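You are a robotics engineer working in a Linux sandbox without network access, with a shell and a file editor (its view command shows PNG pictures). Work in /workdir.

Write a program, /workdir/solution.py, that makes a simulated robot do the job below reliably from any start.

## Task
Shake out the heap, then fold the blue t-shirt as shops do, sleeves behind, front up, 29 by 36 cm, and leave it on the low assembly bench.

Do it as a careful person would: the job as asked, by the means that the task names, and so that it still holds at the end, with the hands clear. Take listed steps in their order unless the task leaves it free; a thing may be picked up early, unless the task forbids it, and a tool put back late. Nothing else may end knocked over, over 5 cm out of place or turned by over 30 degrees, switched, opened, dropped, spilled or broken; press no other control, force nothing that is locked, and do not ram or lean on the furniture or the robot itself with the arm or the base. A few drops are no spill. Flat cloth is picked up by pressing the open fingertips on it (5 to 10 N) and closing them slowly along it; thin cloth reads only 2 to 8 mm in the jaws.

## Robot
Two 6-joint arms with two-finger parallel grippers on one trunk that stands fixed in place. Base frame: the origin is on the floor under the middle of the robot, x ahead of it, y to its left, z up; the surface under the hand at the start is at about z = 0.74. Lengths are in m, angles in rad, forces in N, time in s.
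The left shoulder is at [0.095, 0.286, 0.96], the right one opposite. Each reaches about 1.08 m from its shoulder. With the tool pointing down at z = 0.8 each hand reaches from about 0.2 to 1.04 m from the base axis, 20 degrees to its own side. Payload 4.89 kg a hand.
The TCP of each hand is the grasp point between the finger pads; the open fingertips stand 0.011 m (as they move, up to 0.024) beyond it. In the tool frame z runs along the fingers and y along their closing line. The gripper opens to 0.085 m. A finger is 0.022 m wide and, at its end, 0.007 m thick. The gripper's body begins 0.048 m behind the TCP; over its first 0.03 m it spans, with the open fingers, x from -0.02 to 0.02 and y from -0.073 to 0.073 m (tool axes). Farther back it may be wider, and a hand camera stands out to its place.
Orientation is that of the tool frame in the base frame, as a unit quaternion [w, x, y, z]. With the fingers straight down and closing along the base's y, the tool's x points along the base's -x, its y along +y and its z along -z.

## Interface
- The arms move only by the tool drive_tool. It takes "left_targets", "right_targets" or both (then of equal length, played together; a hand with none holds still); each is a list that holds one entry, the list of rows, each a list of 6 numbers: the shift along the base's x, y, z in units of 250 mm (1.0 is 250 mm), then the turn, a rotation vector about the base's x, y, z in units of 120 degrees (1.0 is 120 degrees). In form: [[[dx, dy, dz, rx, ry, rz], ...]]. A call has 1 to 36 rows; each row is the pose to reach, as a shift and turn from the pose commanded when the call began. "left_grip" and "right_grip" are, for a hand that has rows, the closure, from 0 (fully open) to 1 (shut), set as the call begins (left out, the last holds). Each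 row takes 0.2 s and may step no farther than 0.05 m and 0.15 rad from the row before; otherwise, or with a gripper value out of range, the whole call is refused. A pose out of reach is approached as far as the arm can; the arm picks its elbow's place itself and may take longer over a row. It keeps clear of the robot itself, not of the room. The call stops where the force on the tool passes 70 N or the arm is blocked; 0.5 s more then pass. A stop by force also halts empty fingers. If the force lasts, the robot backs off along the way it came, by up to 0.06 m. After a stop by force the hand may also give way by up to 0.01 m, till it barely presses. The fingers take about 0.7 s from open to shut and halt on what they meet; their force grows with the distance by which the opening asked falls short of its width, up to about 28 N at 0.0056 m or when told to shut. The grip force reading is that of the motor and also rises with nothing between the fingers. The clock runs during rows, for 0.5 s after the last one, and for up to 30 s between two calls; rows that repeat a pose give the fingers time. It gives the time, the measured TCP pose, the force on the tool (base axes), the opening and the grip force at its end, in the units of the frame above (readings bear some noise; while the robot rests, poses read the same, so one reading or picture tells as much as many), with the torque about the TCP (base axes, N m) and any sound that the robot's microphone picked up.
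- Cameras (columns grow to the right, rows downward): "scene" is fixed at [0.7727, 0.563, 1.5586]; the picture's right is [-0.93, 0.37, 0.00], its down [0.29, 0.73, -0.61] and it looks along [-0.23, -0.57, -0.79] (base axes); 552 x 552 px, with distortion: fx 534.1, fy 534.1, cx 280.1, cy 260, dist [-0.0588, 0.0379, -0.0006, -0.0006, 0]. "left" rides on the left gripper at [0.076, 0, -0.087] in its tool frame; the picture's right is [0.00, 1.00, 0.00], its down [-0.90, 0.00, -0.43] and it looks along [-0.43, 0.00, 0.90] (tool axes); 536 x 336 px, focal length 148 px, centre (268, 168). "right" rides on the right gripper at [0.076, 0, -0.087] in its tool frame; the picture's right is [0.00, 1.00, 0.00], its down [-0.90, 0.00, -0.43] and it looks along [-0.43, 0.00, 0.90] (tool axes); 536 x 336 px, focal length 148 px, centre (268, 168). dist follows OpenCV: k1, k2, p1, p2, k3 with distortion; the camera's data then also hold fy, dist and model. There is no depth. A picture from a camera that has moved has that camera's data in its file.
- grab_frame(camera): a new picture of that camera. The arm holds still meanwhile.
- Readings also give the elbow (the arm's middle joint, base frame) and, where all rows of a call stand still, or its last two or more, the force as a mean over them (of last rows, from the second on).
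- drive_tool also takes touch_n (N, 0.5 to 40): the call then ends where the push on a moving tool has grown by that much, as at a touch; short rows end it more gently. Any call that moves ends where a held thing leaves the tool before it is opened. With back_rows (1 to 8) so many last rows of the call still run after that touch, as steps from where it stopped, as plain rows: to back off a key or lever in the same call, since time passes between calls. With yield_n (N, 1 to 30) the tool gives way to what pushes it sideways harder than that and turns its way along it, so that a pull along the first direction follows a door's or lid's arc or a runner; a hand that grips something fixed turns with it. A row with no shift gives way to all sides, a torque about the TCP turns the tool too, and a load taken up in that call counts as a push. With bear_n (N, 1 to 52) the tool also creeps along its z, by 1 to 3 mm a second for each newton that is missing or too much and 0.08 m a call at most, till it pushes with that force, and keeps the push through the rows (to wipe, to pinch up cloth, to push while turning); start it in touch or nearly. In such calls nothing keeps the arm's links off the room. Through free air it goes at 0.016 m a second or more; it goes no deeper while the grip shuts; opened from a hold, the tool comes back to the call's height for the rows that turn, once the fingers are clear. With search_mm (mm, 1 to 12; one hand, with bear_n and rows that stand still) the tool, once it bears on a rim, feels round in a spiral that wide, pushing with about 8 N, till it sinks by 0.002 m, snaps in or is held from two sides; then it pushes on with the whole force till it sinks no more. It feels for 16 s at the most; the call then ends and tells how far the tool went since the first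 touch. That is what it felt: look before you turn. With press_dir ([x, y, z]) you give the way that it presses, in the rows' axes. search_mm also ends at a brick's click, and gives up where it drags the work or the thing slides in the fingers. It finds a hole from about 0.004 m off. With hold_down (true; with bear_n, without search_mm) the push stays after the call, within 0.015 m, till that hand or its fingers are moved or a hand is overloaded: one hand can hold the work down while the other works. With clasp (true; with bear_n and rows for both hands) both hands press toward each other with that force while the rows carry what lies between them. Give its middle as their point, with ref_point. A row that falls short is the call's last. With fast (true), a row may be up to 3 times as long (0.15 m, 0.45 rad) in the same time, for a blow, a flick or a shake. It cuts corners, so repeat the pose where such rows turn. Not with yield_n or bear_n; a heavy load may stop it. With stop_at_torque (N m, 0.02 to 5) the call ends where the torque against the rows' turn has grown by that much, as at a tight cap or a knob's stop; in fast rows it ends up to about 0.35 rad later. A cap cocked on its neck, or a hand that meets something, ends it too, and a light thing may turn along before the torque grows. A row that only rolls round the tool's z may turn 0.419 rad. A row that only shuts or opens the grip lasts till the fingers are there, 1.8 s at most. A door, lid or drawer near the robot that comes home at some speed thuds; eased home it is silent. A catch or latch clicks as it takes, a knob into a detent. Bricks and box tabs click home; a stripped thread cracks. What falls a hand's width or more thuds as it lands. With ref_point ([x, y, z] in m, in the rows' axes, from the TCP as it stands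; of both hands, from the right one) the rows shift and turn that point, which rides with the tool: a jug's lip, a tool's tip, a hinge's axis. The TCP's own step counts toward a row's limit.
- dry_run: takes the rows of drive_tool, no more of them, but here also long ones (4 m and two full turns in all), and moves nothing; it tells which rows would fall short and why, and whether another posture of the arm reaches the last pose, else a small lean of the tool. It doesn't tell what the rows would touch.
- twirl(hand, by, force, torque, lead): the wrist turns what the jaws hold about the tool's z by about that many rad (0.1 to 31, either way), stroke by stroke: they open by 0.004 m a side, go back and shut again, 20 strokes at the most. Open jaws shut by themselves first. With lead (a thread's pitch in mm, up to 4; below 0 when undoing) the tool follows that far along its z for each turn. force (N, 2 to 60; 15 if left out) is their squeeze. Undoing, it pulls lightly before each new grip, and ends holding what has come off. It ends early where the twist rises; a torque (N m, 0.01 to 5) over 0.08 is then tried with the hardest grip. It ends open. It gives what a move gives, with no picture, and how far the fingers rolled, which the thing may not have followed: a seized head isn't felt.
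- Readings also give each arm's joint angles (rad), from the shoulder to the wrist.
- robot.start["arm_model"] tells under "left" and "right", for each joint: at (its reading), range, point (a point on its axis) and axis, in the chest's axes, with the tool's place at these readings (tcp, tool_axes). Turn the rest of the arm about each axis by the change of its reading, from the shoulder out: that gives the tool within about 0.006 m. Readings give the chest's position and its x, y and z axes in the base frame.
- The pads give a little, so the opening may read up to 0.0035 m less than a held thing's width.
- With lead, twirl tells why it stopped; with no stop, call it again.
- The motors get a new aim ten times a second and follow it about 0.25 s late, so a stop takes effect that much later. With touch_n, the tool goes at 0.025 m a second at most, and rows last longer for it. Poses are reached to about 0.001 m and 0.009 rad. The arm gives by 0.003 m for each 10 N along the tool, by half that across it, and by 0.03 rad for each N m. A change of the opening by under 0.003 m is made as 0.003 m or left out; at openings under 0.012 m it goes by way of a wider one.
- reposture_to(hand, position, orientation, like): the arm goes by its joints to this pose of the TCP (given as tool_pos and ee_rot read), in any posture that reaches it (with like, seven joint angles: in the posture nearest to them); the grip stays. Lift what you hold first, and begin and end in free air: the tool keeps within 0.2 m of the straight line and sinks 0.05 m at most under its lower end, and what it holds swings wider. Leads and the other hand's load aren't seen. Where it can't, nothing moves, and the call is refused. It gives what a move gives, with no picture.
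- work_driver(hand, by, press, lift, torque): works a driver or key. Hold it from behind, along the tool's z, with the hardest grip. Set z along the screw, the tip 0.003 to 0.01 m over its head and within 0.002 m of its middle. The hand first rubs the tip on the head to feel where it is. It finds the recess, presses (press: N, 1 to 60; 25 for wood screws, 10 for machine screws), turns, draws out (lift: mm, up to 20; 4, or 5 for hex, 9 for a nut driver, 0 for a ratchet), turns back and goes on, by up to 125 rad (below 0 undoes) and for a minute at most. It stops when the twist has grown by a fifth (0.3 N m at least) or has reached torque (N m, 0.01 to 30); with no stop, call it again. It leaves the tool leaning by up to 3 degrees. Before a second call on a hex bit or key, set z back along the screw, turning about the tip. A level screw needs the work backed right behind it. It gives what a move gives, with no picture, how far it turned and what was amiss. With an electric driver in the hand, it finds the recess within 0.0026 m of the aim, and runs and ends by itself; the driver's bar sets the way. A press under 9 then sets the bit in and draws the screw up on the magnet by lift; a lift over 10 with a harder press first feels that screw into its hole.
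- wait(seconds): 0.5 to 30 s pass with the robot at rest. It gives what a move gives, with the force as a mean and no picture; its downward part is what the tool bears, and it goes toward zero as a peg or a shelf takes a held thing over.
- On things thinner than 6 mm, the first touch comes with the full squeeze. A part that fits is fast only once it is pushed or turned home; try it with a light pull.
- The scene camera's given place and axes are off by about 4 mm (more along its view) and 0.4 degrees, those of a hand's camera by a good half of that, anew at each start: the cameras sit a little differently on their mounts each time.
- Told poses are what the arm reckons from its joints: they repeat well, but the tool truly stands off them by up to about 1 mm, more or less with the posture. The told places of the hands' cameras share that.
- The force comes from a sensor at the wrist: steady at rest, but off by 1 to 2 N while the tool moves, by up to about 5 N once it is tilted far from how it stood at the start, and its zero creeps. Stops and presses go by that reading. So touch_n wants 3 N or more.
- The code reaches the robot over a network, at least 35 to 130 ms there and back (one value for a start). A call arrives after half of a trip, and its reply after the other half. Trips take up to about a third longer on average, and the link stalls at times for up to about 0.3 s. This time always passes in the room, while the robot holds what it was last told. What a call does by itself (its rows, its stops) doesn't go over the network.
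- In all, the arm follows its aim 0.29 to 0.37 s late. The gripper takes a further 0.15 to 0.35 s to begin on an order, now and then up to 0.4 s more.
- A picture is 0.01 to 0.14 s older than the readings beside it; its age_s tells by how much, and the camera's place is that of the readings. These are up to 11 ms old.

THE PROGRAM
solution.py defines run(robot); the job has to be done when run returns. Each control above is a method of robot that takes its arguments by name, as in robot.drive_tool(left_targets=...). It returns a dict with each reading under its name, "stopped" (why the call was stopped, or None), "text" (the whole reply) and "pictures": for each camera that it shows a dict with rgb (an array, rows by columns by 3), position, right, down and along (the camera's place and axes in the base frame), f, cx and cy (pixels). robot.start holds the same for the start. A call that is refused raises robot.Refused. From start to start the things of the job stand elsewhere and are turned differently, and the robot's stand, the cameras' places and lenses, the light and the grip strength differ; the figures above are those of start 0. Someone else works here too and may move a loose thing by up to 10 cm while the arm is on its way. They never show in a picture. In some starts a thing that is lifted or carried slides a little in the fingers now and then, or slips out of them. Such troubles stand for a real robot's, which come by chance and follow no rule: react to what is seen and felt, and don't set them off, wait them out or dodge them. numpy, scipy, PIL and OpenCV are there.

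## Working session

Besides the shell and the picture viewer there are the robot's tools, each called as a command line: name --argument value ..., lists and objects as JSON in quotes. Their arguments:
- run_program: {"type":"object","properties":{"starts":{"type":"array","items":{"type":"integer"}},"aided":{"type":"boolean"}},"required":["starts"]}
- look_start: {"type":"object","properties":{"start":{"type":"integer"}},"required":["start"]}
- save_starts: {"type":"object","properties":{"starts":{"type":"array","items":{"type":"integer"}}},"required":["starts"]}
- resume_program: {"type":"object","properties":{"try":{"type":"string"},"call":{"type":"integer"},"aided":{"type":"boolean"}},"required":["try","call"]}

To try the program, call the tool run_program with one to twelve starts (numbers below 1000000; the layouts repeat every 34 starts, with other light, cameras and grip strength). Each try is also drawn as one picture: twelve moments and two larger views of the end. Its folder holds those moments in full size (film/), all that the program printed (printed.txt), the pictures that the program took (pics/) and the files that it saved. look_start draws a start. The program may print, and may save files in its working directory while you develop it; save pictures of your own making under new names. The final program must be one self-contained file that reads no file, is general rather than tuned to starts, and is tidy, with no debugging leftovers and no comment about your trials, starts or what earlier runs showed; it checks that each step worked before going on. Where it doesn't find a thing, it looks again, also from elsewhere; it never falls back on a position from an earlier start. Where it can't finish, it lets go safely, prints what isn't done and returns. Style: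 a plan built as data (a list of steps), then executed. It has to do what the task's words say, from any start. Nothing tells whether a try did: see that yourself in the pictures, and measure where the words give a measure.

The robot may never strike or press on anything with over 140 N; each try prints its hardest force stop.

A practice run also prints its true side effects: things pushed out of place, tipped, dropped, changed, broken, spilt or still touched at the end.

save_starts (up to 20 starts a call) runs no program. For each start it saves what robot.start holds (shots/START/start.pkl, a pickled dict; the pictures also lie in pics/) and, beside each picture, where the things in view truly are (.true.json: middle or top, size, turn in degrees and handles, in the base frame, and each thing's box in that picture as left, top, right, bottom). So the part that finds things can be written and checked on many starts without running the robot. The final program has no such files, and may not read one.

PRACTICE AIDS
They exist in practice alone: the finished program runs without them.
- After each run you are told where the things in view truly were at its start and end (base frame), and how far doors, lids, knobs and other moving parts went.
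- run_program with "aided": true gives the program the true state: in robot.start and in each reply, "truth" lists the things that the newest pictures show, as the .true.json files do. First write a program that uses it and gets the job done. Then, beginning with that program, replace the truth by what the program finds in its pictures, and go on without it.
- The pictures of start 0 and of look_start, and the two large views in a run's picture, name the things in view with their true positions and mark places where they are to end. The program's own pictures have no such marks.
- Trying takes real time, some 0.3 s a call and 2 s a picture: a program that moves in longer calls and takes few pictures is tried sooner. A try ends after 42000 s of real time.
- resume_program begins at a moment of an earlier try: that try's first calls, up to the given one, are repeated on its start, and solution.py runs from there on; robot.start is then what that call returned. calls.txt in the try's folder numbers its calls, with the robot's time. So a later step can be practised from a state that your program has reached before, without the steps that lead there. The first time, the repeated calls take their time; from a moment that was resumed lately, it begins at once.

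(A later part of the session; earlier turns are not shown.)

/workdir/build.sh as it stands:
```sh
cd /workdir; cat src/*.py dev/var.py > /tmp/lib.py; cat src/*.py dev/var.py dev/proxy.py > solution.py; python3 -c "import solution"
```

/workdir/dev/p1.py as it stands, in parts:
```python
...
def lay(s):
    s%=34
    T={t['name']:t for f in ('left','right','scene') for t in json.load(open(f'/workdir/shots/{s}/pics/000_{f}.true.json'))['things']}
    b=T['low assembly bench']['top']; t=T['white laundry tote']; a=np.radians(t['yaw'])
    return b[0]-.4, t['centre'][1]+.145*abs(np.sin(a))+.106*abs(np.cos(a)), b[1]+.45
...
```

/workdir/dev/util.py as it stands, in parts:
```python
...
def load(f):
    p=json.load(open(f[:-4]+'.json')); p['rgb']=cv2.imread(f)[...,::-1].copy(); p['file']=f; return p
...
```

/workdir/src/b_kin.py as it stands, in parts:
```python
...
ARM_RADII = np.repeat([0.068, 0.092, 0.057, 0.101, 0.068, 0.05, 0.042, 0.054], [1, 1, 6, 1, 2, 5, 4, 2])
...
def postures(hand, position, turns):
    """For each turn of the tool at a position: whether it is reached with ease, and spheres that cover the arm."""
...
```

```bash
cd /workdir; sed -n 90,110p runs/010_start20/log.txt | cut -c1-260; ls shots | wc -l; ls shots/20 shots/20/pics; python3 -c "
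import json,glob
for f in sorted(glob.glob('shots/20/pics/*.true.json'))[:3]:
    d=json.load(open(f)); print(f)
    for t in (d if isinstance(d,list) else d.get('things',d)): print('  ',json.dumps(t)[:420])
"; cat dev/p1.py
```

```text
89 [5439] t=196.9 pinch n=3 L(0.468 0.456 0.763) w50.4 F(-0.5 -0.6 4.0) R(0.944 0.128 0.774) w50.4 F(0.9 0.3 2.2) 
90 [5642] t=203.0 pinch n=1 L(0.470 0.457 0.767) w4.8 F(-1.0 -0.4 5.0) R(0.948 0.129 0.789) w0.0 F(1.6 0.1 2.4) STOP stopped in row 1 (right hand): the arm was blocked (forearm on somethi 
91 [5758] t=205.7 let_go n=9 R(0.419 -0.340 1.100) w50.1 F(-0.5 -0.4 0.1) 
92 [5807] t=206.8 let_go/carry n=2 L(0.469 0.457 0.819) w4.8 F(0.2 0.2 -0.4) 
93 [5859] t=208.2 let_go/release n=1 L(0.469 0.457 0.819) w40.0 F(0.1 0.0 -0.1) 
94 [5865] t=209.5 let_go/release n=3 L(0.469 0.457 0.940) w40.0 F(-0.1 0.5 -0.9) 
95 [5878] t=212.0 survey n=4 L(0.580 0.405 1.361) w85.2 F(-0.3 0.4 -0.2) R(0.418 -0.340 1.100) w84.8 F(-0.5 -0.3 -0.2) 
96 pic left survey (0.62, [[0.625, 0.539, 0.744], [0.877, 0.817, 0.754], [0.445, 0.549, 0.741], [0.928, 0.11, 0.743]], [0.575, 0.239, 0.742])
97 [5934] t=216.0 pinch n=10 L(0.458 0.473 0.768) w50.4 F(-0.2 0.2 0.4) R(0.936 0.124 0.782) w50.1 F(1.5 0.2 3.0) 
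98 [5975] t=217.3 pinch n=3 L(0.457 0.474 0.763) w50.4 F(0.2 0.4 2.1) R(0.937 0.122 0.780) w50.1 F(1.6 0.6 3.0) 
99 [6164] t=221.2 pinch n=1 L(0.459 0.474 0.766) w4.8 F(-0.9 -0.5 3.4) R(0.941 0.127 0.801) w0.0 F(1.0 0.0 2.7) STOP stopped in row 1 (right hand): the arm was blocked (forearm on somethi 
100 [6295] t=224.8 let_go n=9 R(0.421 -0.341 1.100) w50.1 F(-1.1 -0.2 0.8) 
101 [6363] t=226.7 let_go/carry n=2 L(0.459 0.474 0.819) w4.8 F(0.3 -0.2 -0.6) 
   # Traceback (most recent call last):
  File "solution.py", line 823, in work
    move(worker, *arguments)
    ~~~~^^^^^^^^^^^^^^^^^^^^
  File "solution.py", line 486, in pinch
    self.check_grips()
    ~~~~~~~~~~~~~~~~^^
  File "solution.py", line 491, in check_grips
34
shots/20:
pics
start.pkl

shots/20/pics:
000_left.json
000_left.png
000_left.true.json
000_right.json
000_right.png
000_right.true.json
000_scene.json
000_scene.png
000_scene.true.json
shots/20/pics/000_left.true.json
   {"name": "low assembly bench", "top": [0.735, 0.38, 0.74], "size": [1.26, 0.8], "yaw": -90.0}
   {"name": "blue work t-shirt", "centre": [0.592, 0.297, 0.785], "corners": [[0.478, 0.361, 0.752], [0.49, 0.175, 0.741], [0.711, 0.24, 0.744], [0.658, 0.383, 0.806]], "top_z": 0.877, "own_corners": [[0.463, 0.297, 0.746], [0.601, 0.321, 0.742], [0.49, 0.175, 0.741], [0.514, 0.361, 0.741]], "lies_open": 0.13, "neck": [0.722, 0.269, 0.745], "box": [138, 111, 229, 212]}
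   {"name": "white laundry tote", "centre": [0.697, -0.109, 0.777], "size": [0.29, 0.212, 0.075], "yaw": 158.0, "tilt": 0, "foot_top_z": [0.74, 0.815], "box": [0, 136, 115, 241]}
shots/20/pics/000_right.true.json
   {"name": "low assembly bench", "top": [0.735, 0.38, 0.74], "size": [1.26, 0.8], "yaw": -90.0}
   {"name": "blue work t-shirt", "centre": [0.592, 0.297, 0.785], "corners": [[0.478, 0.361, 0.752], [0.49, 0.175, 0.741], [0.711, 0.24, 0.744], [0.658, 0.383, 0.806]], "top_z": 0.877, "own_corners": [[0.463, 0.297, 0.746], [0.601, 0.321, 0.742], [0.49, 0.175, 0.741], [0.514, 0.361, 0.741]], "lies_open": 0.13, "neck": [0.722, 0.269, 0.745], "box": [364, 88, 501, 211]}
   {"name": "white laundry tote", "centre": [0.697, -0.109, 0.777], "size": [0.29, 0.212, 0.075], "yaw": 158.0, "tilt": 0, "foot_top_z": [0.74, 0.815], "box": [202, 119, 317, 245]}
shots/20/pics/000_scene.true.json
   {"name": "low assembly bench", "top": [0.735, 0.38, 0.74], "size": [1.26, 0.8], "yaw": -90.0}
   {"name": "blue work t-shirt", "centre": [0.592, 0.297, 0.785], "corners": [[0.478, 0.361, 0.752], [0.49, 0.175, 0.741], [0.711, 0.24, 0.744], [0.658, 0.383, 0.806]], "top_z": 0.877, "own_corners": [[0.463, 0.297, 0.746], [0.601, 0.321, 0.742], [0.49, 0.175, 0.741], [0.514, 0.361, 0.741]], "lies_open": 0.13, "neck": [0.722, 0.269, 0.745], "box": [247, 271, 376, 380]}
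   {"name": "white laundry tote", "centre": [0.697, -0.109, 0.777], "size": [0.29, 0.212, 0.075], "yaw": 158.0, "tilt": 0, "foot_top_z": [0.74, 0.815], "box": [85, 178, 232, 292]}
import sys,time; sys.path[:0]=['dev','/tmp','.']
from util import *
import lib as S
import json
def lay(s):
    s%=34
    T={t['name']:t for f in ('left','right','scene') for t in json.load(open(f'/workdir/shots/{s}/pics/000_{f}.true.json'))['things']}
    b=T['low assembly bench']['top']; t=T['white laundry tote']; a=np.radians(t['yaw'])
    return b[0]-.4, t['centre'][1]+.145*abs(np.sin(a))+.106*abs(np.cos(a)), b[1]+.45
def show(v,ps,L=None):
    c,_=S.onto_bench(ps); im=(255*(c/255)**.7).astype(np.uint8)
    o=v.cloth&~S.ndimage.binary_erosion(v.cloth); im[o]=(255,255,0)
    im[v.cloth&(v.brightness>.25)]=(255,0,255)
    odd=((np.abs(v.blueness) > 0.2) | (np.abs(v.greenness) > 0.1) | (v.brightness > 0.55))&~v.cloth&v.seen
    im[odd,0]=255
    if L:
        im[int((L.near-.1)/S.CELL)]=(0,255,0)
        for y in (L.right,L.left): im[:,int((y+.6)/S.CELL)]=(0,255,0)
    return np.ascontiguousarray(im[::-1,::-1])
if __name__=='__main__':
  ims=[]
  for s in (0,1,4,9,13,15,17,18,21,22,23,32):
    out=[]
    for p in pics(f'runs/005_start{s}'):
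        if p['n'] in (2,28,44,60):
            t=time.time(); v=S.View([p]); L=v.lane(v.near_edge() if lay(s)[0]<.25 else lay(s)[0]); dt=time.time()-t
            out.append('%s %.2f %.2f|'%((np.array([L.near,L.right,L.left])-lay(s)).round(3),v.brightness[S.within((L.near+.03,.9),(lay(s)[1]+.02,lay(s)[2]))&~S.ndimage.binary_dilation(v.cloth,iterations=3)].max(),np.percentile(v.brightness[v.seen&S.within((L.near+.03,.9),(lay(s)[1]-.2,lay(s)[1]))],80)))
            if p['n'] in (2,60): ims.append(label(show(v,[p],L)[20:,40:-60].copy(),s))
    print(s,*out,round(dt,2))
  grid(ims,6,'v/a.png')
```

View /workdir/runs/010_start20/film.png

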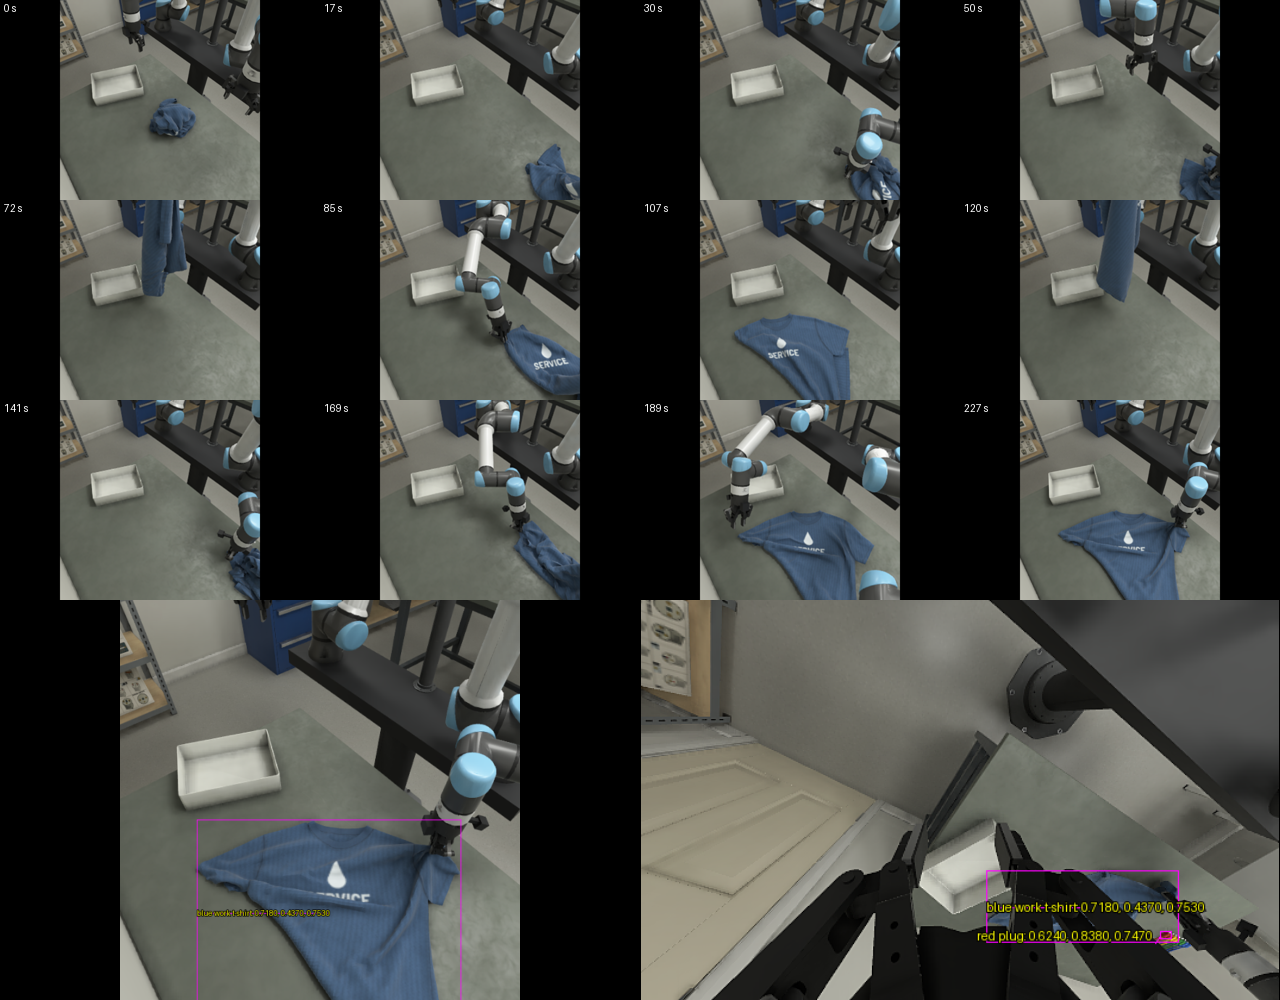

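```bash
cd /workdir; sh build.sh; cat dev/util.py; cat > /tmp/a.py <<'E'
import sys; sys.path[:0]=['dev','/tmp','.']
import pickle, numpy as np, lib as S
from scipy.spatial.transform import Rotation as R
rec=pickle.load(open('runs/010_start20/rec.pkl','rb'))
for n,name,kw,res in rec:
    if n in (44,83,84,88,89,90,97,99):
        p=np.array(res['right_tool_pos']); t=R.from_quat(np.roll(res['right_ee_rot'],-1))
        ok,sp=S.postures('right',p,R.concatenate([t]))
        print(n,p,'z',t.apply([0,0,1]).round(2),ok,np.round(res['right_joint angles'],2),res['right_elbow'])
        print('    ',[(tuple(s.round(3)),r) for s,r in zip(sp[0][[9,13,14,15,16]]-[0,0,.74],S.ARM_RADII[[9,13,14,15,16]])])
        if n in(88,90): print(res['text'][:600])
E
python3 /tmp/a.py | sed 's/np.float64//g'; tail -20 runs/010_start20/printed.txt; python3 - <<'E'
import sys; sys.path[:0]=['/workdir/dev','/tmp']
import p1, numpy as np
for s in range(34): print(s,np.round(p1.lay(s),2),end=' | ')
E
```

```text
import json,glob,pickle,os,numpy as np,cv2
def load(f):
    p=json.load(open(f[:-4]+'.json')); p['rgb']=cv2.imread(f)[...,::-1].copy(); p['file']=f; return p
def proj(p,X):
    d=np.asarray(X,float)-p['position']; z=np.maximum(d@np.array(p['along']),1e-3); x=d@np.array(p['right'])/z; y=d@np.array(p['down'])/z
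    if 'dist' in p:
        k1,k2,p1,p2,k3=p['dist']; r=x*x+y*y; s=1+k1*r+k2*r*r+k3*r**3
        x,y=x*s+2*p1*x*y+p2*(r+2*x*x),y*s+p1*(r+2*y*y)+2*p2*x*y
    return np.stack([p['cx']-.5+p['f']*x,p['cy']-.5+p.get('fy',p['f'])*y],-1)
def top(p,c,half=(0.44,0.5),res=0.003,gamma=0.7,z=0.745):
    xs=c[0]+half[0]-np.arange(0,2*half[0]-1e-6,res); ys=c[1]+half[1]-np.arange(0,2*half[1]-1e-6,res)
    X=np.stack([*np.meshgrid(xs,ys,indexing='ij'),np.full((len(xs),len(ys)),z)],-1)
    m=proj(p,X).astype(np.float32); im=cv2.remap(p['rgb'],m[...,0],m[...,1],cv2.INTER_CUBIC)
    return (255*(im/255)**gamma).astype(np.uint8), lambda q:(int((ys[0]-q[1])/res),int((xs[0]-q[0])/res))
def pics(run):
    """grabbed pictures in order, with the truth and readings at that time"""
    fs=[f for f in sorted(glob.glob(run+'/pics/*.png'),key=lambda f:int(os.path.basename(f).split('_')[0])) if not os.path.basename(f).startswith('000')]
    rec=pickle.load(open(run+'/rec.pkl','rb')); out=[]; st=rec[0][3]; i=0
    for n,name,kw,res in rec:
        if 'left_tool_pos' in res: st=res
        if name=='grab_frame':
            while not fs[i].endswith(kw['camera']+'.png'): i+=1
            p=load(fs[i]); i+=1; p['n']=n; p['cam']=kw['camera']; p['st']=st
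            p['truth']=next((t for t in res.get('truth') or [] if 'shirt' in t['name']),None); out.append(p)
    return out
def bench(run):
    s=int(run.rstrip('/').split('start')[-1].split('_')[0])%34
    return json.load(open(f'/workdir/shots/{s}/pics/000_left.true.json'))['things'][0]['top']
def grid(ims,cols,out):
    h=max(i.shape[0] for i in ims); w=max(i.shape[1] for i in ims)
    ims=[cv2.copyMakeBorder(np.ascontiguousarray(i),0,h-i.shape[0],0,w-i.shape[1],cv2.BORDER_CONSTANT) for i in ims]
    while len(ims)%cols: ims.append(ims[0]*0)
    cv2.imwrite(out,np.vstack([np.hstack(ims[i:i+cols]) for i in range(0,len(ims),cols)])[...,::-1])
def label(im,s): cv2.putText(im,str(s),(3,14),0,0.5,(255,255,0),1); return im
44 [0.9219 0.1232 0.7908] z [ 0.6   0.09 -0.8 ] [ True] [ 0.48  1.4   0.    0.45  2.47  1.77 -0.85] [0.4288, -0.2209, 1.0329]
     [(((0.398), (-0.162), (0.294)), (0.068)), (((0.683), (-0.097), (0.213)), (0.05)), (((0.766), (-0.054), (0.186)), (0.05)), (((0.736), (0.005), (0.186)), (0.05)), (((0.691), (0.057), (0.174)), (0.042))]
83 [0.9187 0.1302 0.7901] z [ 0.46  0.23 -0.86] [ True] [ 0.44  1.4   0.    0.4   2.33  1.56 -1.27] [0.4368, -0.2369, 1.033]
     [(((0.408), (-0.177), (0.294)), (0.068)), (((0.699), (-0.122), (0.229)), (0.05)), (((0.786), (-0.082), (0.207)), (0.05)), (((0.758), (-0.021), (0.207)), (0.05)), (((0.714), (0.032), (0.196)), (0.042))]
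84 [0.9188 0.1302 0.7901] z [ 0.46  0.23 -0.86] [ True] [ 0.43  1.4   0.    0.39  2.33  1.55 -1.27] [0.437, -0.2379, 1.033]
     [(((0.409), (-0.177), (0.294)), (0.068)), (((0.7), (-0.123), (0.229)), (0.05)), (((0.787), (-0.083), (0.207)), (0.05)), (((0.759), (-0.022), (0.207)), (0.05)), (((0.715), (0.031), (0.197)), (0.042))]
88 [0.9439 0.1278 0.7754] z [ 0.7   0.16 -0.69] [ True] [ 0.47  1.49  0.    0.39  2.68  1.74 -0.13] [0.435, -0.223, 0.993]
     [(((0.405), (-0.164), (0.255)), (0.068)), (((0.688), (-0.103), (0.163)), (0.05)), (((0.771), (-0.061), (0.132)), (0.05)), (((0.741), (-0.002), (0.132)), (0.05)), (((0.698), (0.051), (0.118)), (0.042))]
time_s: 195.7
left_tool_pos: [0.4686, 0.4564, 0.7681]
left_ee_rot: [0.002, 0.301, 0.954, 0.003]
left_force: [-0.3, 0.2, -0.3]
left_torque: [-0.03, -0.03, 0.02]
left_gripper_width: 0.0504
left_gripper_force: 0.1
left_joint angles: [-0.419, 0.298, 0.0, 2.417, 2.723, 1.574, -1.031]
left_elbow: [0.1771, 0.4639, 1.366]
right_tool_pos: [0.9439, 0.1278, 0.7754]
right_ee_rot: [0.392, -0.236, 0.889, -0.015]
right_force: [1.3, 0.4, 2.8]
right_torque: [-0.07, 0.43, -0.01]
right_gripper_width: 0.0504
right_gripper_force: 0.0
right_joint angles: [0.466, 1.492, 0.0, 0.394, 2.677, 1.745, -0.127]
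right_elbow:
89 [0.9441 0.1275 0.7743] z [ 0.7   0.16 -0.69] [ True] [ 0.47  1.5   0.    0.39  2.68  1.74 -0.13] [0.4361, -0.2229, 0.992]
     [(((0.405), (-0.164), (0.254)), (0.068)), (((0.688), (-0.104), (0.161)), (0.05)), (((0.771), (-0.062), (0.13)), (0.05)), (((0.741), (-0.003), (0.13)), (0.05)), (((0.698), (0.051), (0.116)), (0.042))]
90 [0.9477 0.1291 0.7891] z [ 0.72  0.17 -0.67] [ True] [ 0.47  1.48  0.    0.4   2.7   1.74 -0.13] [0.4349, -0.224, 0.9971]
     [(((0.405), (-0.164), (0.258)), (0.068)), (((0.688), (-0.104), (0.168)), (0.05)), (((0.772), (-0.062), (0.138)), (0.05)), (((0.742), (-0.002), (0.138)), (0.05)), (((0.7), (0.051), (0.123)), (0.042))]
time_s: 203.0
left_tool_pos: [0.4697, 0.4574, 0.7668]
left_ee_rot: [0.002, 0.302, 0.953, 0.002]
left_force: [-1.0, -0.4, 5.0]
left_torque: [0.04, 0.07, 0.0]
left_gripper_width: 0.0048
left_gripper_force: 6.6
left_joint angles: [-0.421, 0.304, 0.0, 2.416, 2.724, 1.573, -1.033]
left_elbow: [0.1789, 0.465, 1.366]
right_tool_pos: [0.9477, 0.1291, 0.7891]
right_ee_rot: [0.407, -0.234, 0.883, -0.011]
right_force: [1.6, 0.1, 2.4]
right_torque: [-0.03, 0.4, 0.0]
right_gripper_width: 0.0
right_gripper_force: 24.0
right_joint angles: [0.466, 1.484, 0.0, 0.398, 2.705, 1.744, -0.127]
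right_elbow: [0.4349,
97 [0.9362 0.1236 0.7816] z [ 0.76  0.04 -0.65] [ True] [0.5  1.5  0.   0.39 2.7  1.91 0.17] [0.428, -0.21, 0.9889]
     [(((0.396), (-0.151), (0.252)), (0.068)), (((0.675), (-0.081), (0.158)), (0.05)), (((0.757), (-0.036), (0.127)), (0.05)), (((0.724), (0.023), (0.127)), (0.05)), (((0.68), (0.075), (0.113)), (0.042))]
99 [0.9405 0.1273 0.8006] z [ 0.78  0.05 -0.63] [ True] [0.5  1.49 0.   0.38 2.71 1.91 0.17] [0.4282, -0.2089, 0.9939]
     [(((0.395), (-0.151), (0.254)), (0.068)), (((0.677), (-0.079), (0.168)), (0.05)), (((0.759), (-0.034), (0.139)), (0.05)), (((0.727), (0.025), (0.139)), (0.05)), (((0.683), (0.077), (0.124)), (0.042))]
55 s: shake out the heap
106 s: spread the sleeves
  broken off: the place to pinch is out of reach
108 s: spread the sleeves
  broken off: the place to pinch is out of reach
110 s: shake out the heap
  broken off: the end of the trail is not in view
136 s: shake out the heap
192 s: spread the sleeves
  broken off: the right hand has no cloth
212 s: spread the sleeves
  broken off: the right hand has no cloth
CRASH e
    self.readings = self.robot.drive_tool(**options)
                    ~~~~~~~~~~~~~~~~~~~~~^^^^^^^^^^^
  File "solution.py", line 859, in call
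    if _time.time()-s.t0>_CAP: raise KeyError('real time cap')
                               ^^^^^^^^^^^^^^^^^^^^^^^^^^^^^^^
KeyError: 'real time cap'

0 [ 0.24 -0.11  0.73] | 1 [ 0.29 -0.03  0.73] | 2 [0.24 0.01 0.83] | 3 [ 0.24 -0.04  0.83] | 4 [ 0.29 -0.06  0.78] | 5 [0.24 0.   0.83] | 6 [ 0.24 -0.    0.83] | 7 [0.24 0.   0.83] | 8 [0.24 0.02 0.83] | 9 [ 0.29 -0.08  0.73] | 10 [0.24 0.12 0.93] | 11 [0.29 0.   0.78] | 12 [0.24 0.05 0.83] | 13 [ 0.24 -0.05  0.78] | 14 [0.24 0.03 0.83] | 15 [0.24 0.01 0.78] | 16 [0.24 0.04 0.83] | 17 [ 0.29 -0.05  0.73] | 18 [0.24 0.03 0.78] | 19 [0.24 0.05 0.83] | 20 [0.34 0.04 0.83] | 21 [ 0.29 -0.02  0.73] | 22 [ 0.29 -0.02  0.73] | 23 [ 0.24 -0.    0.78] | 24 [0.24 0.07 0.83] | 25 [0.24 0.06 0.83] | 26 [0.29 0.07 0.83] | 27 [0.24 0.08 0.88] | 28 [0.24 0.07 0.83] | 29 [0.34 0.11 0.93] | 30 [0.24 0.15 0.88] | 31 [ 0.24 -0.07  0.83] | 32 [ 0.29 -0.14  0.73] | 33 [0.24 0.04 0.83] | 
```

```bash
cd /workdir; cat dev/e3.py dev/e4.py dev/e5.py | cut -c1-200; cat dev/mock1.py
```

```text
W=Waypoint
def run(robot):
    A=Arms(robot)
    T={t['name']:t for t in robot.truth}
    b=T['low assembly bench']['top']; x0=b[0]-0.4; yb=b[1]+0.44
    t=T['white laundry tote']; a=np.radians(t['yaw']); ya=t['centre'][1]+0.145*abs(np.sin(a))+0.106*abs(np.cos(a)); yc=(ya+yb)/2
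    var=int(robot.start['pictures']['scene']['f']*10+robot.start['left_tool_pos'][2]*1e4)
    along=var%2; print('var along',along)
    yaw={}
    def survey():
        A.follow({'left':[W(above((x0+0.36,yc+0.05),0.62),tool_turn(0,-0.1),0.7)],'right':[W(above((0.4,-0.2),0.5),tool_turn(0.9,0.5),0.7)]},dict.fromkeys(HANDS,0.085))
        A.picture('left'); A.picture('scene')
        return np.array(robot.shirt()['own_corners'])
    def pinch(spots):
        R={}
        for h,(xy,cl) in spots.items():
            r=pinch_turn(h,xy,cl) or pinch_turn(h,xy,cl,1.5); note('pinch',h,xy,cl,r); yaw[h]=r[0]; R[h]=tool_turn(*r)
        A.follow({h:[W(above(spots[h][0],0.12),R[h],0.6),W(above(spots[h][0],0.04),R[h],0.3),W(above(spots[h][0],0.026),R[h],0.1)] for h in spots},dict.fromkeys(spots,0.05))
        A.stay(spots,2,bear_n=7); A.stay(spots,3,0.0,bear_n=7)
        A.follow({h:[W(A.position(h)+0.08*UP,R[h],0.25)] for h in spots})
        if not all(A.holds(h) for h in spots): raise Setback('miss')
    def shake(hs,n=2):
        A.follow({h:[W(A.position(h)+d*UP,A.turn(h),0.74) for d in (-0.12,-0.12,0,0)*n] for h in hs})
    def pair(x,gap,z,sp=0.4): return {h:W(above((x,yc+SIDE[h]*gap/2),z),tool_turn(yaw[h]),sp) for h in HANDS}
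    def go(*ps,**k): return A.follow({h:[p[h] for p in ps] for h in HANDS},**k)
    def spread(gap,drop,xs,xe):
        d=heading(A.position('left')-A.position('right'))
        for h in HANDS: yaw[h]+=wrap(np.pi/2-d)
        yaw['left']=np.clip(yaw['left'],-2.0,2.3); yaw['right']=np.clip(yaw['right'],-1.8,2.6)
        z=drop+0.07; xm=0.55
        go({h:W(above(A.position(h),max(0.35,A.position(h)[2]-0.74)),A.turn(h)) for h in HANDS},pair(xm,gap-0.07,z))
        A.follow({h:[W(A.position(h)+[0,SIDE[h]*0.07,0],A.turn(h),0.1)] for h in HANDS},touch_n=3.5)
        gap=np.linalg.norm(A.position('left')-A.position('right')); note('gap',gap); gap-=0.015
        A.follow({h:[W(A.position(h)+[0,-SIDE[h]*0.0075,d],A.turn(h),0.74) for d in (0,)+(-0.1,-0.1,0,0)*2] for h in HANDS})
        for c in ('left','right','scene'): A.picture(c)
        s=np.sign(xe-xs); xs=min(xs,0.8)
        go(pair(xs,gap,z),pair(xs,gap,drop-0.02),pair(xe-s*0.08,gap,0.07,0.3),pair(xe,gap,0.035,0.2))
        A.stay(HANDS,3,0.05)
        A.follow({h:[W(A.position(h)+0.12*UP,A.turn(h),0.3)] for h in HANDS})
    oc=survey(); c=np.array(robot.shirt()['centre'])
    k=2
    if np.linalg.norm(oc[0]-c)>0.13 and abs(oc[0,1]-c[1])<0.02: k=0
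    d=unit((c-oc[k])[:2])
    pinch({'left':(oc[k,:2]+0.018*d,heading(d)+np.pi/2)})
    P=np.array([x0+0.27,ya+0.13]); yaw['left']=0
    A.follow({'left':[W(above(A.position('left'),0.4),A.turn('left')),W(above(P,0.92),tool_turn(0))]})
    shake(['left'])
    rv=W(above(P+[-0.03,-0.03],0.27),tool_turn(1.2,0.1)); r0=W(A.position('right'),A.turn('right'))
    A.picture('right')
    A.follow({'left':[W(above(P,0.72),tool_turn(0)),W(above(P+[0,0.3],0.5),tool_turn(0),0.35),W(above(P+[0,0.56],0.46),tool_turn(0),0.35)],'right':[r0,r0,rv]})
    A.picture('right'); A.picture('scene')
    oc=np.array(robot.shirt()['own_corners']); L=A.position('left')
    k=np.argmax(np.linalg.norm(oc-L,axis=1)); d=unit((L-oc[k])[:2])
    pinch({'right':(oc[k,:2]+0.02*d,heading(d)+np.pi/2)})
    spread(0.72,0.48,x0+0.55,x0+0.1)
    oc=survey(); c=oc[:,:2].mean(0)
    def two(i,j):
        if oc[i,1]+0.3*oc[i,0]<oc[j,1]+0.3*oc[j,0]: i,j=j,i
        c=np.array(robot.shirt()['centre'])
        cl=heading(oc[i]-oc[j])+(0 if along else np.pi/2)
        pinch({h:(oc[k,:2]+0.025*unit((c-oc[k])[:2]),cl) for h,k in zip(HANDS,(i,j))})
    two(2,3)
    spread(0.65,0.55,x0+0.68,x0+0.14) if (var//2)%2 else spread(0.65,0.55,x0+0.08,x0+0.64)
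    oc=survey()
    two(0,1)
    spread(0.39,0.64,x0+0.08,x0+0.68) if (var//4)%2 else spread(0.39,0.64,x0+0.66,x0+0.07)
    survey()
    A.follow({'left':[W(above((x0+0.25,yc),0.35),tool_turn(0,-0.1),0.7)]}); A.picture('left')
    A.follow({'left':[W(above((x0+0.55,yc),0.35),tool_turn(0,-0.1),0.7)]}); A.picture('left')
W=Waypoint
def run(robot):
    A=Arms(robot)
    R={}
    def look(x=0.55,y=0.36,z=0.55):
        A.follow({'left':[W(above((x,y),z),tool_turn(0,-0.1),0.7)],'right':[W(above((0.4,-0.15),0.3),tool_turn(0.9,0.5),0.7)]},dict.fromkeys(HANDS,0.085))
        A.picture('left'); A.picture('scene')
    def pinch(spots):
        R.update(A.choose({h:pinch_options(h,np.array(xy),cl) for h,(xy,cl) in spots.items()}))
        note('pinch',{h:(spots[h][0],round(yaw_of(R[h]),2),round(np.arccos(-R[h].as_matrix()[2,2].clip(-1,1)),2)) for h in spots})
        H={'left':(0.3,0.12,0.04,0.028),'right':(0.1,0.04,0.032,0.028)}
        A.follow({h:[W(above(spots[h][0],z),R[h],sp) for z,sp in zip(H[h],(0.6,0.45,0.3,0.1))] for h in spots},dict.fromkeys(spots,0.05))
        if max(np.linalg.norm(A.position(h)-above(spots[h][0],0.028)) for h in spots)>0.015: raise Setback('short')
        A.stay(spots,2,bear_n=7,press_dir=[0,0,-1]); A.stay(spots,3,0.0,bear_n=7,press_dir=[0,0,-1])
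    def carry(spots,paths):
        A.follow({h:[W(above(np.array(spots[h][0])+d,z),R[h],sp) for d,z,sp in paths[h]] for h in spots})
    def pics():
        for c in ('left','right','scene'): A.picture(c)
    def release():
        A.stay(HANDS,3,0.04)
        A.follow({h:[W(A.position(h)+z*UP,A.turn(h),0.3)] for h,z in zip(HANDS,(0.16,0.07))})
    yc=0.362
    for s in (-1,1):
        y=yc+s*0.145; o=np.array([0,s]); drag=0.145 if s<0 else 0.0
        spots={'left':((0.895,y),np.pi/2),'right':((0.315,y),np.pi/2)}
        pinch(spots)
        carry(spots,{'left':[(-0.02*o,0.10,0.25),((-0.07 if s<0 else -0.17)*o,0.24 if s<0 else 0.21,0.25)],'right':[(-0.01*o,0.06,0.25),((0 if s<0 else -0.12)*o,0.13,0.25)]}); pics()
        carry(spots,{h:[((drag-0.09)*o,z,0.25),((drag-0.005)*o,0.05,0.2),((drag+0.005)*o,0.035,0.1)] for h,z in zip(HANDS,(0.12,0.10))})
        release(); look(0.55,0.25); yc-=drag
    o=np.array([-1.,0])
    spots={'left':((0.597,yc+0.12),0.0),'right':((0.597,yc-0.12),0.0)}
    pinch(spots)
    carry(spots,dict.fromkeys(HANDS,[(-0.02*o,0.12,0.25),(-0.14*o,0.33,0.3)])); pics()
    carry(spots,dict.fromkeys(HANDS,[(0.14*o,0.10,0.25),(0.21*o,0.05,0.2),(0.22*o,0.04,0.1)]))
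    release(); look(0.55,0.25,0.35)
import pickle,time
def dense(c): return np.array([c[i]+(c[i+1]-c[i])*t for i in range(len(c)-1) for t in np.linspace(0,1,7)])
def run(robot):
    A=Arms(robot); g=np.random.default_rng(int(robot.start['left_tool_pos'][2]*1e4)); U=g.uniform
    A.follow({'left':[Waypoint(above((0.65,0.45),0.35),tool_turn(0))],'right':[Waypoint(above((0.45,-0.25),0.35),tool_turn(0.8,0.2))]})
    out=[]; t0=time.time()
    def rt(yaw,lean,roll): return tool_turn(yaw,lean)*Rotation.from_rotvec([0,0,roll])
    def row(h,p): return list(np.r_[(p[0]-A.position(h))/ROW_SHIFT,(p[1]*A.turn(h).inv()).as_rotvec()/ROW_TURN])
    park=(A.position('right'),A.turn('right'))
    while time.time()-t0<420 and len(out)<900:
        kind=g.choice(3,p=[0.6,0.2,0.2]); z=U(0.025,0.28)
        if kind==0:
            y=U(0,0.5); L=(above((U(0.8,1.0),y+U(0,0.25)),z),rt(U(-.5,.5),U(0,.6),U(-1,1))); R=(above((U(0.27,0.45),y),z),rt(U(0,2.4),U(0,1.3),U(-1.5,1.5)))
        elif kind==1:
            c=np.array([U(0.35,0.75),U(0.1,0.45)]); d=toward(U(-0.3,3.4))*U(0.06,0.22)
            L=(above(c+d,z),rt(U(-1,1),U(-.2,.5),U(-1.5,1.5))); R=(above(c-d,z),rt(U(0,1.8),U(0,.8),U(-1.5,1.5)))
        else:
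            L=(above((U(0.24,0.4),U(0.1,0.75)),U(0.025,0.15)),rt(U(-1.5,1.5),U(-.6,.2),U(-1,1))); R=park
        pl,pr=posture('left',*L),posture('right',*R)
        if kind<2:
            if not(pl and pr): continue
            if not 0.07<np.linalg.norm(dense(pl[1])[:,None]-dense(pr[1])[None],axis=2).min()<0.2: continue
        R1=(R[0]+[0,-0.3,0],R[1]) if kind<2 else R
        try: r=robot.dry_run(left_targets=[[row('left',L)]*3],right_targets=[[row('right',park),row('right',R1),row('right',R)]])
        except robot.Refused as e: r={'text':'REFUSED '+str(e)}
        out.append((int(kind),L[0],L[1].as_quat(),R[0],R[1].as_quat(),r['text']))
    pickle.dump(out,open('dry.pkl','wb')); print(len(out))
import sys,pickle,json,numpy as np,os,time,cv2
sys.path[:0]=['/tmp','/workdir/dev']; import lib as S
from scipy.spatial.transform import Rotation as Ro
from scipy import ndimage
from p1 import lay
class M:
    class Refused(Exception): pass
    def __init__(s,n):
        s.start=pickle.load(open(f'/workdir/shots/{n}/start.pkl','rb')); s.st=dict(s.start); s.bad=[]; s.tag=''; s.ya=lay(n)[1]
    def grab_frame(s,camera): return s.st
    def drive_tool(s,**k):
        st=s.st=dict(s.st); PP={}
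        for h in S.HANDS:
            if h+'_targets' not in k: continue
            rows=np.array(k[h+'_targets'][0]); assert 1<=len(rows)<=36; p0=np.array(st[h+'_tool_pos']); r0=Ro.from_quat(np.roll(st[h+'_ee_rot'],-1)); p,r=p0,r0; m=3 if k.get('fast') else 1
            for row in rows:
                p1=p0+row[:3]*.25; r1=Ro.from_rotvec(row[3:]*S.ROW_TURN)*r0
                assert np.linalg.norm(p1-p)<=.05*m and (r1*r.inv()).magnitude()<=.15*m
                PP.setdefault(h,[]).append((p1,r1)); p,r=p1,r1
            st[h+'_tool_pos']=p.tolist(); st[h+'_ee_rot']=np.roll(r.as_quat(),1).tolist()
            if h+'_grip' in k: assert 0<=k[h+'_grip']<=1; st[h+'_gripper_width']=max(.004,.085*(1-k[h+'_grip']))
        worst=None
        for i in range(len(rows)):
            q={h:PP[h][i] if h in PP else (np.array(st[h+'_tool_pos']),Ro.from_quat(np.roll(st[h+'_ee_rot'],-1))) for h in S.HANDS}
            o={h:S.postures(h,*q[h]) for h in S.HANDS}
            c=(np.linalg.norm(o['left'][1][0][:,None]-o['right'][1][0],axis=-1)-S.ARM_RADII[:,None]-S.ARM_RADII).min()
            cr=max(S.crowding(q[h][0],Ro.concatenate([q[h][1]]),s.ya)[0] for h in q)
            if (c<0.03 or cr>0.012 or not all(v[0][0] for v in o.values())) and (worst is None or c<worst[0]): worst=(c,f'{s.tag} row{i}/{len(rows)} c={c:.3f} cr={cr:.3f} '+' '.join(f"{h[0]}{(q[h][0]-[0,0,.74]).round(2)}{'' if o[h][0][0] else 'X'}" for h in q))
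        if worst: s.bad.append(worst[1])
        if os.environ.get('V'): print(round(st['time_s'],1),s.tag,{h:' '.join('%.1f'%np.arccos(-r.as_matrix()[2,2].clip(-1,1)) for p,r in v) for h,v in PP.items()})
        st['time_s']+=len(rows)*.2+.7
        return st
RV=S.View
def fake(poly,L,pr=None):
    v=RV.__new__(RV); m=np.zeros(S.GRID.shape[:2],np.uint8)
    cv2.fillPoly(m,[np.round((np.array(poly)-S.GRID[0,0])/S.CELL)[:,::-1].astype(np.int32)],1)
    v.cloth=m>0; v.seen=np.ones_like(v.cloth); v.cells=S.GRID[v.cloth]; v.area=len(v.cells)*S.CELL**2; v.outline=S.GRID[v.cloth&~ndimage.binary_erosion(v.cloth)]; v.tree=S.cKDTree(v.cells)
    v.shows_print=pr is not None; v.print=np.array([pr]); v.lane=lambda e:L; v.near_edge=lambda:L.near
    return v
from collections import Counter
def go(n):
    m=M(n); L=S.Lane(*lay(n)); W=S.Worker(m); x0,ya,yb=lay(n); cur=[None]; S.View=lambda p:cur[0]
    P=lambda pts:[(x0+a,ya+b) for a,b in pts]; hy=yb-.45-.09-ya; xe=min(.62,S.reach_ahead(ya+.08,1.02)-x0); wl=min(.83,yb-ya-.05)
    def shirt(x,y,r,l,top=.675): return P([(x,y-min(r,.235)),(x+.4,y-min(r,.25)),(x+.4,y-r),(x+top-.03-.0*r,y-min(r,.15)),(x+top,y-.075),(x+top,y+.075),(x+top-.03,y+min(l,.15)),(x+.4,y+l),(x+.4,y+min(l,.25)),(x,y+min(l,.235))])
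    T=P([(.08,.16),(xe-.15,.16),(xe,.07),(xe,.72),(xe-.15,.63),(.08,.63)])
    states=[('heap',P([(.14,hy+.12),(.2,hy-.08),(.38,hy-.05),(.36,hy+.07)]),None),
      ('triB-left',P([(xe,.07),(.12,.33),(xe-.15,wl-.12),(xe,wl)]),None),('triB-right',P([(xe,.07),(xe-.15,.2),(.12,wl-.26),(xe,wl)]),None),
      ('Tback',T,None),('Tfront',T,(x0+.5,ya+.39)),('flat',shirt(.02,.33,.27,.27),(x0+.457,ya+.33)),('half',shirt(.02,.21,.135,.33),(x0+.457,ya+.21)),('strip',shirt(.02,.22,.135,.135),(x0+.457,ya+.22))]
    out=[]
    for name,poly,pr in states:
        cur[0]=fake(poly,L,pr); m.tag=name+':survey'; t0=W.time(); v=W.survey(); st,moves=S.next_step(v,L,Counter())
        try:
          for mv,*a in moves:
            m.tag=name+':'+mv.__name__
            if mv.__name__=='pinch_trail_end': e=a[0]+[0,.03]; cur[0]=fake([e,e+[.1,.15],e+[-.1,.15]],L)
            if mv.__name__=='pinch_again': l,r=a[0]['left'],a[0]['right']; cur[0]=fake([l+[.02,-.02],r+[-.02,-.02],r+[.05,.4],l+[0,.4]],L)
            mv(W,*a)
        except S.Setback as e: m.bad.append(f'{m.tag} SETBACK {e}'); W.grips={}
        out.append(f'{st.build.__name__[:10]} {W.time()-t0:.0f}')
    print(n,np.round(lay(n),2),*(out if len(sys.argv)<4 else []))
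    for b in m.bad: print('    ',b)
if __name__=='__main__':
  for n in map(int,sys.argv[1:]):
    t=time.time(); go(n)
  print('cpu',time.time()-t)
```

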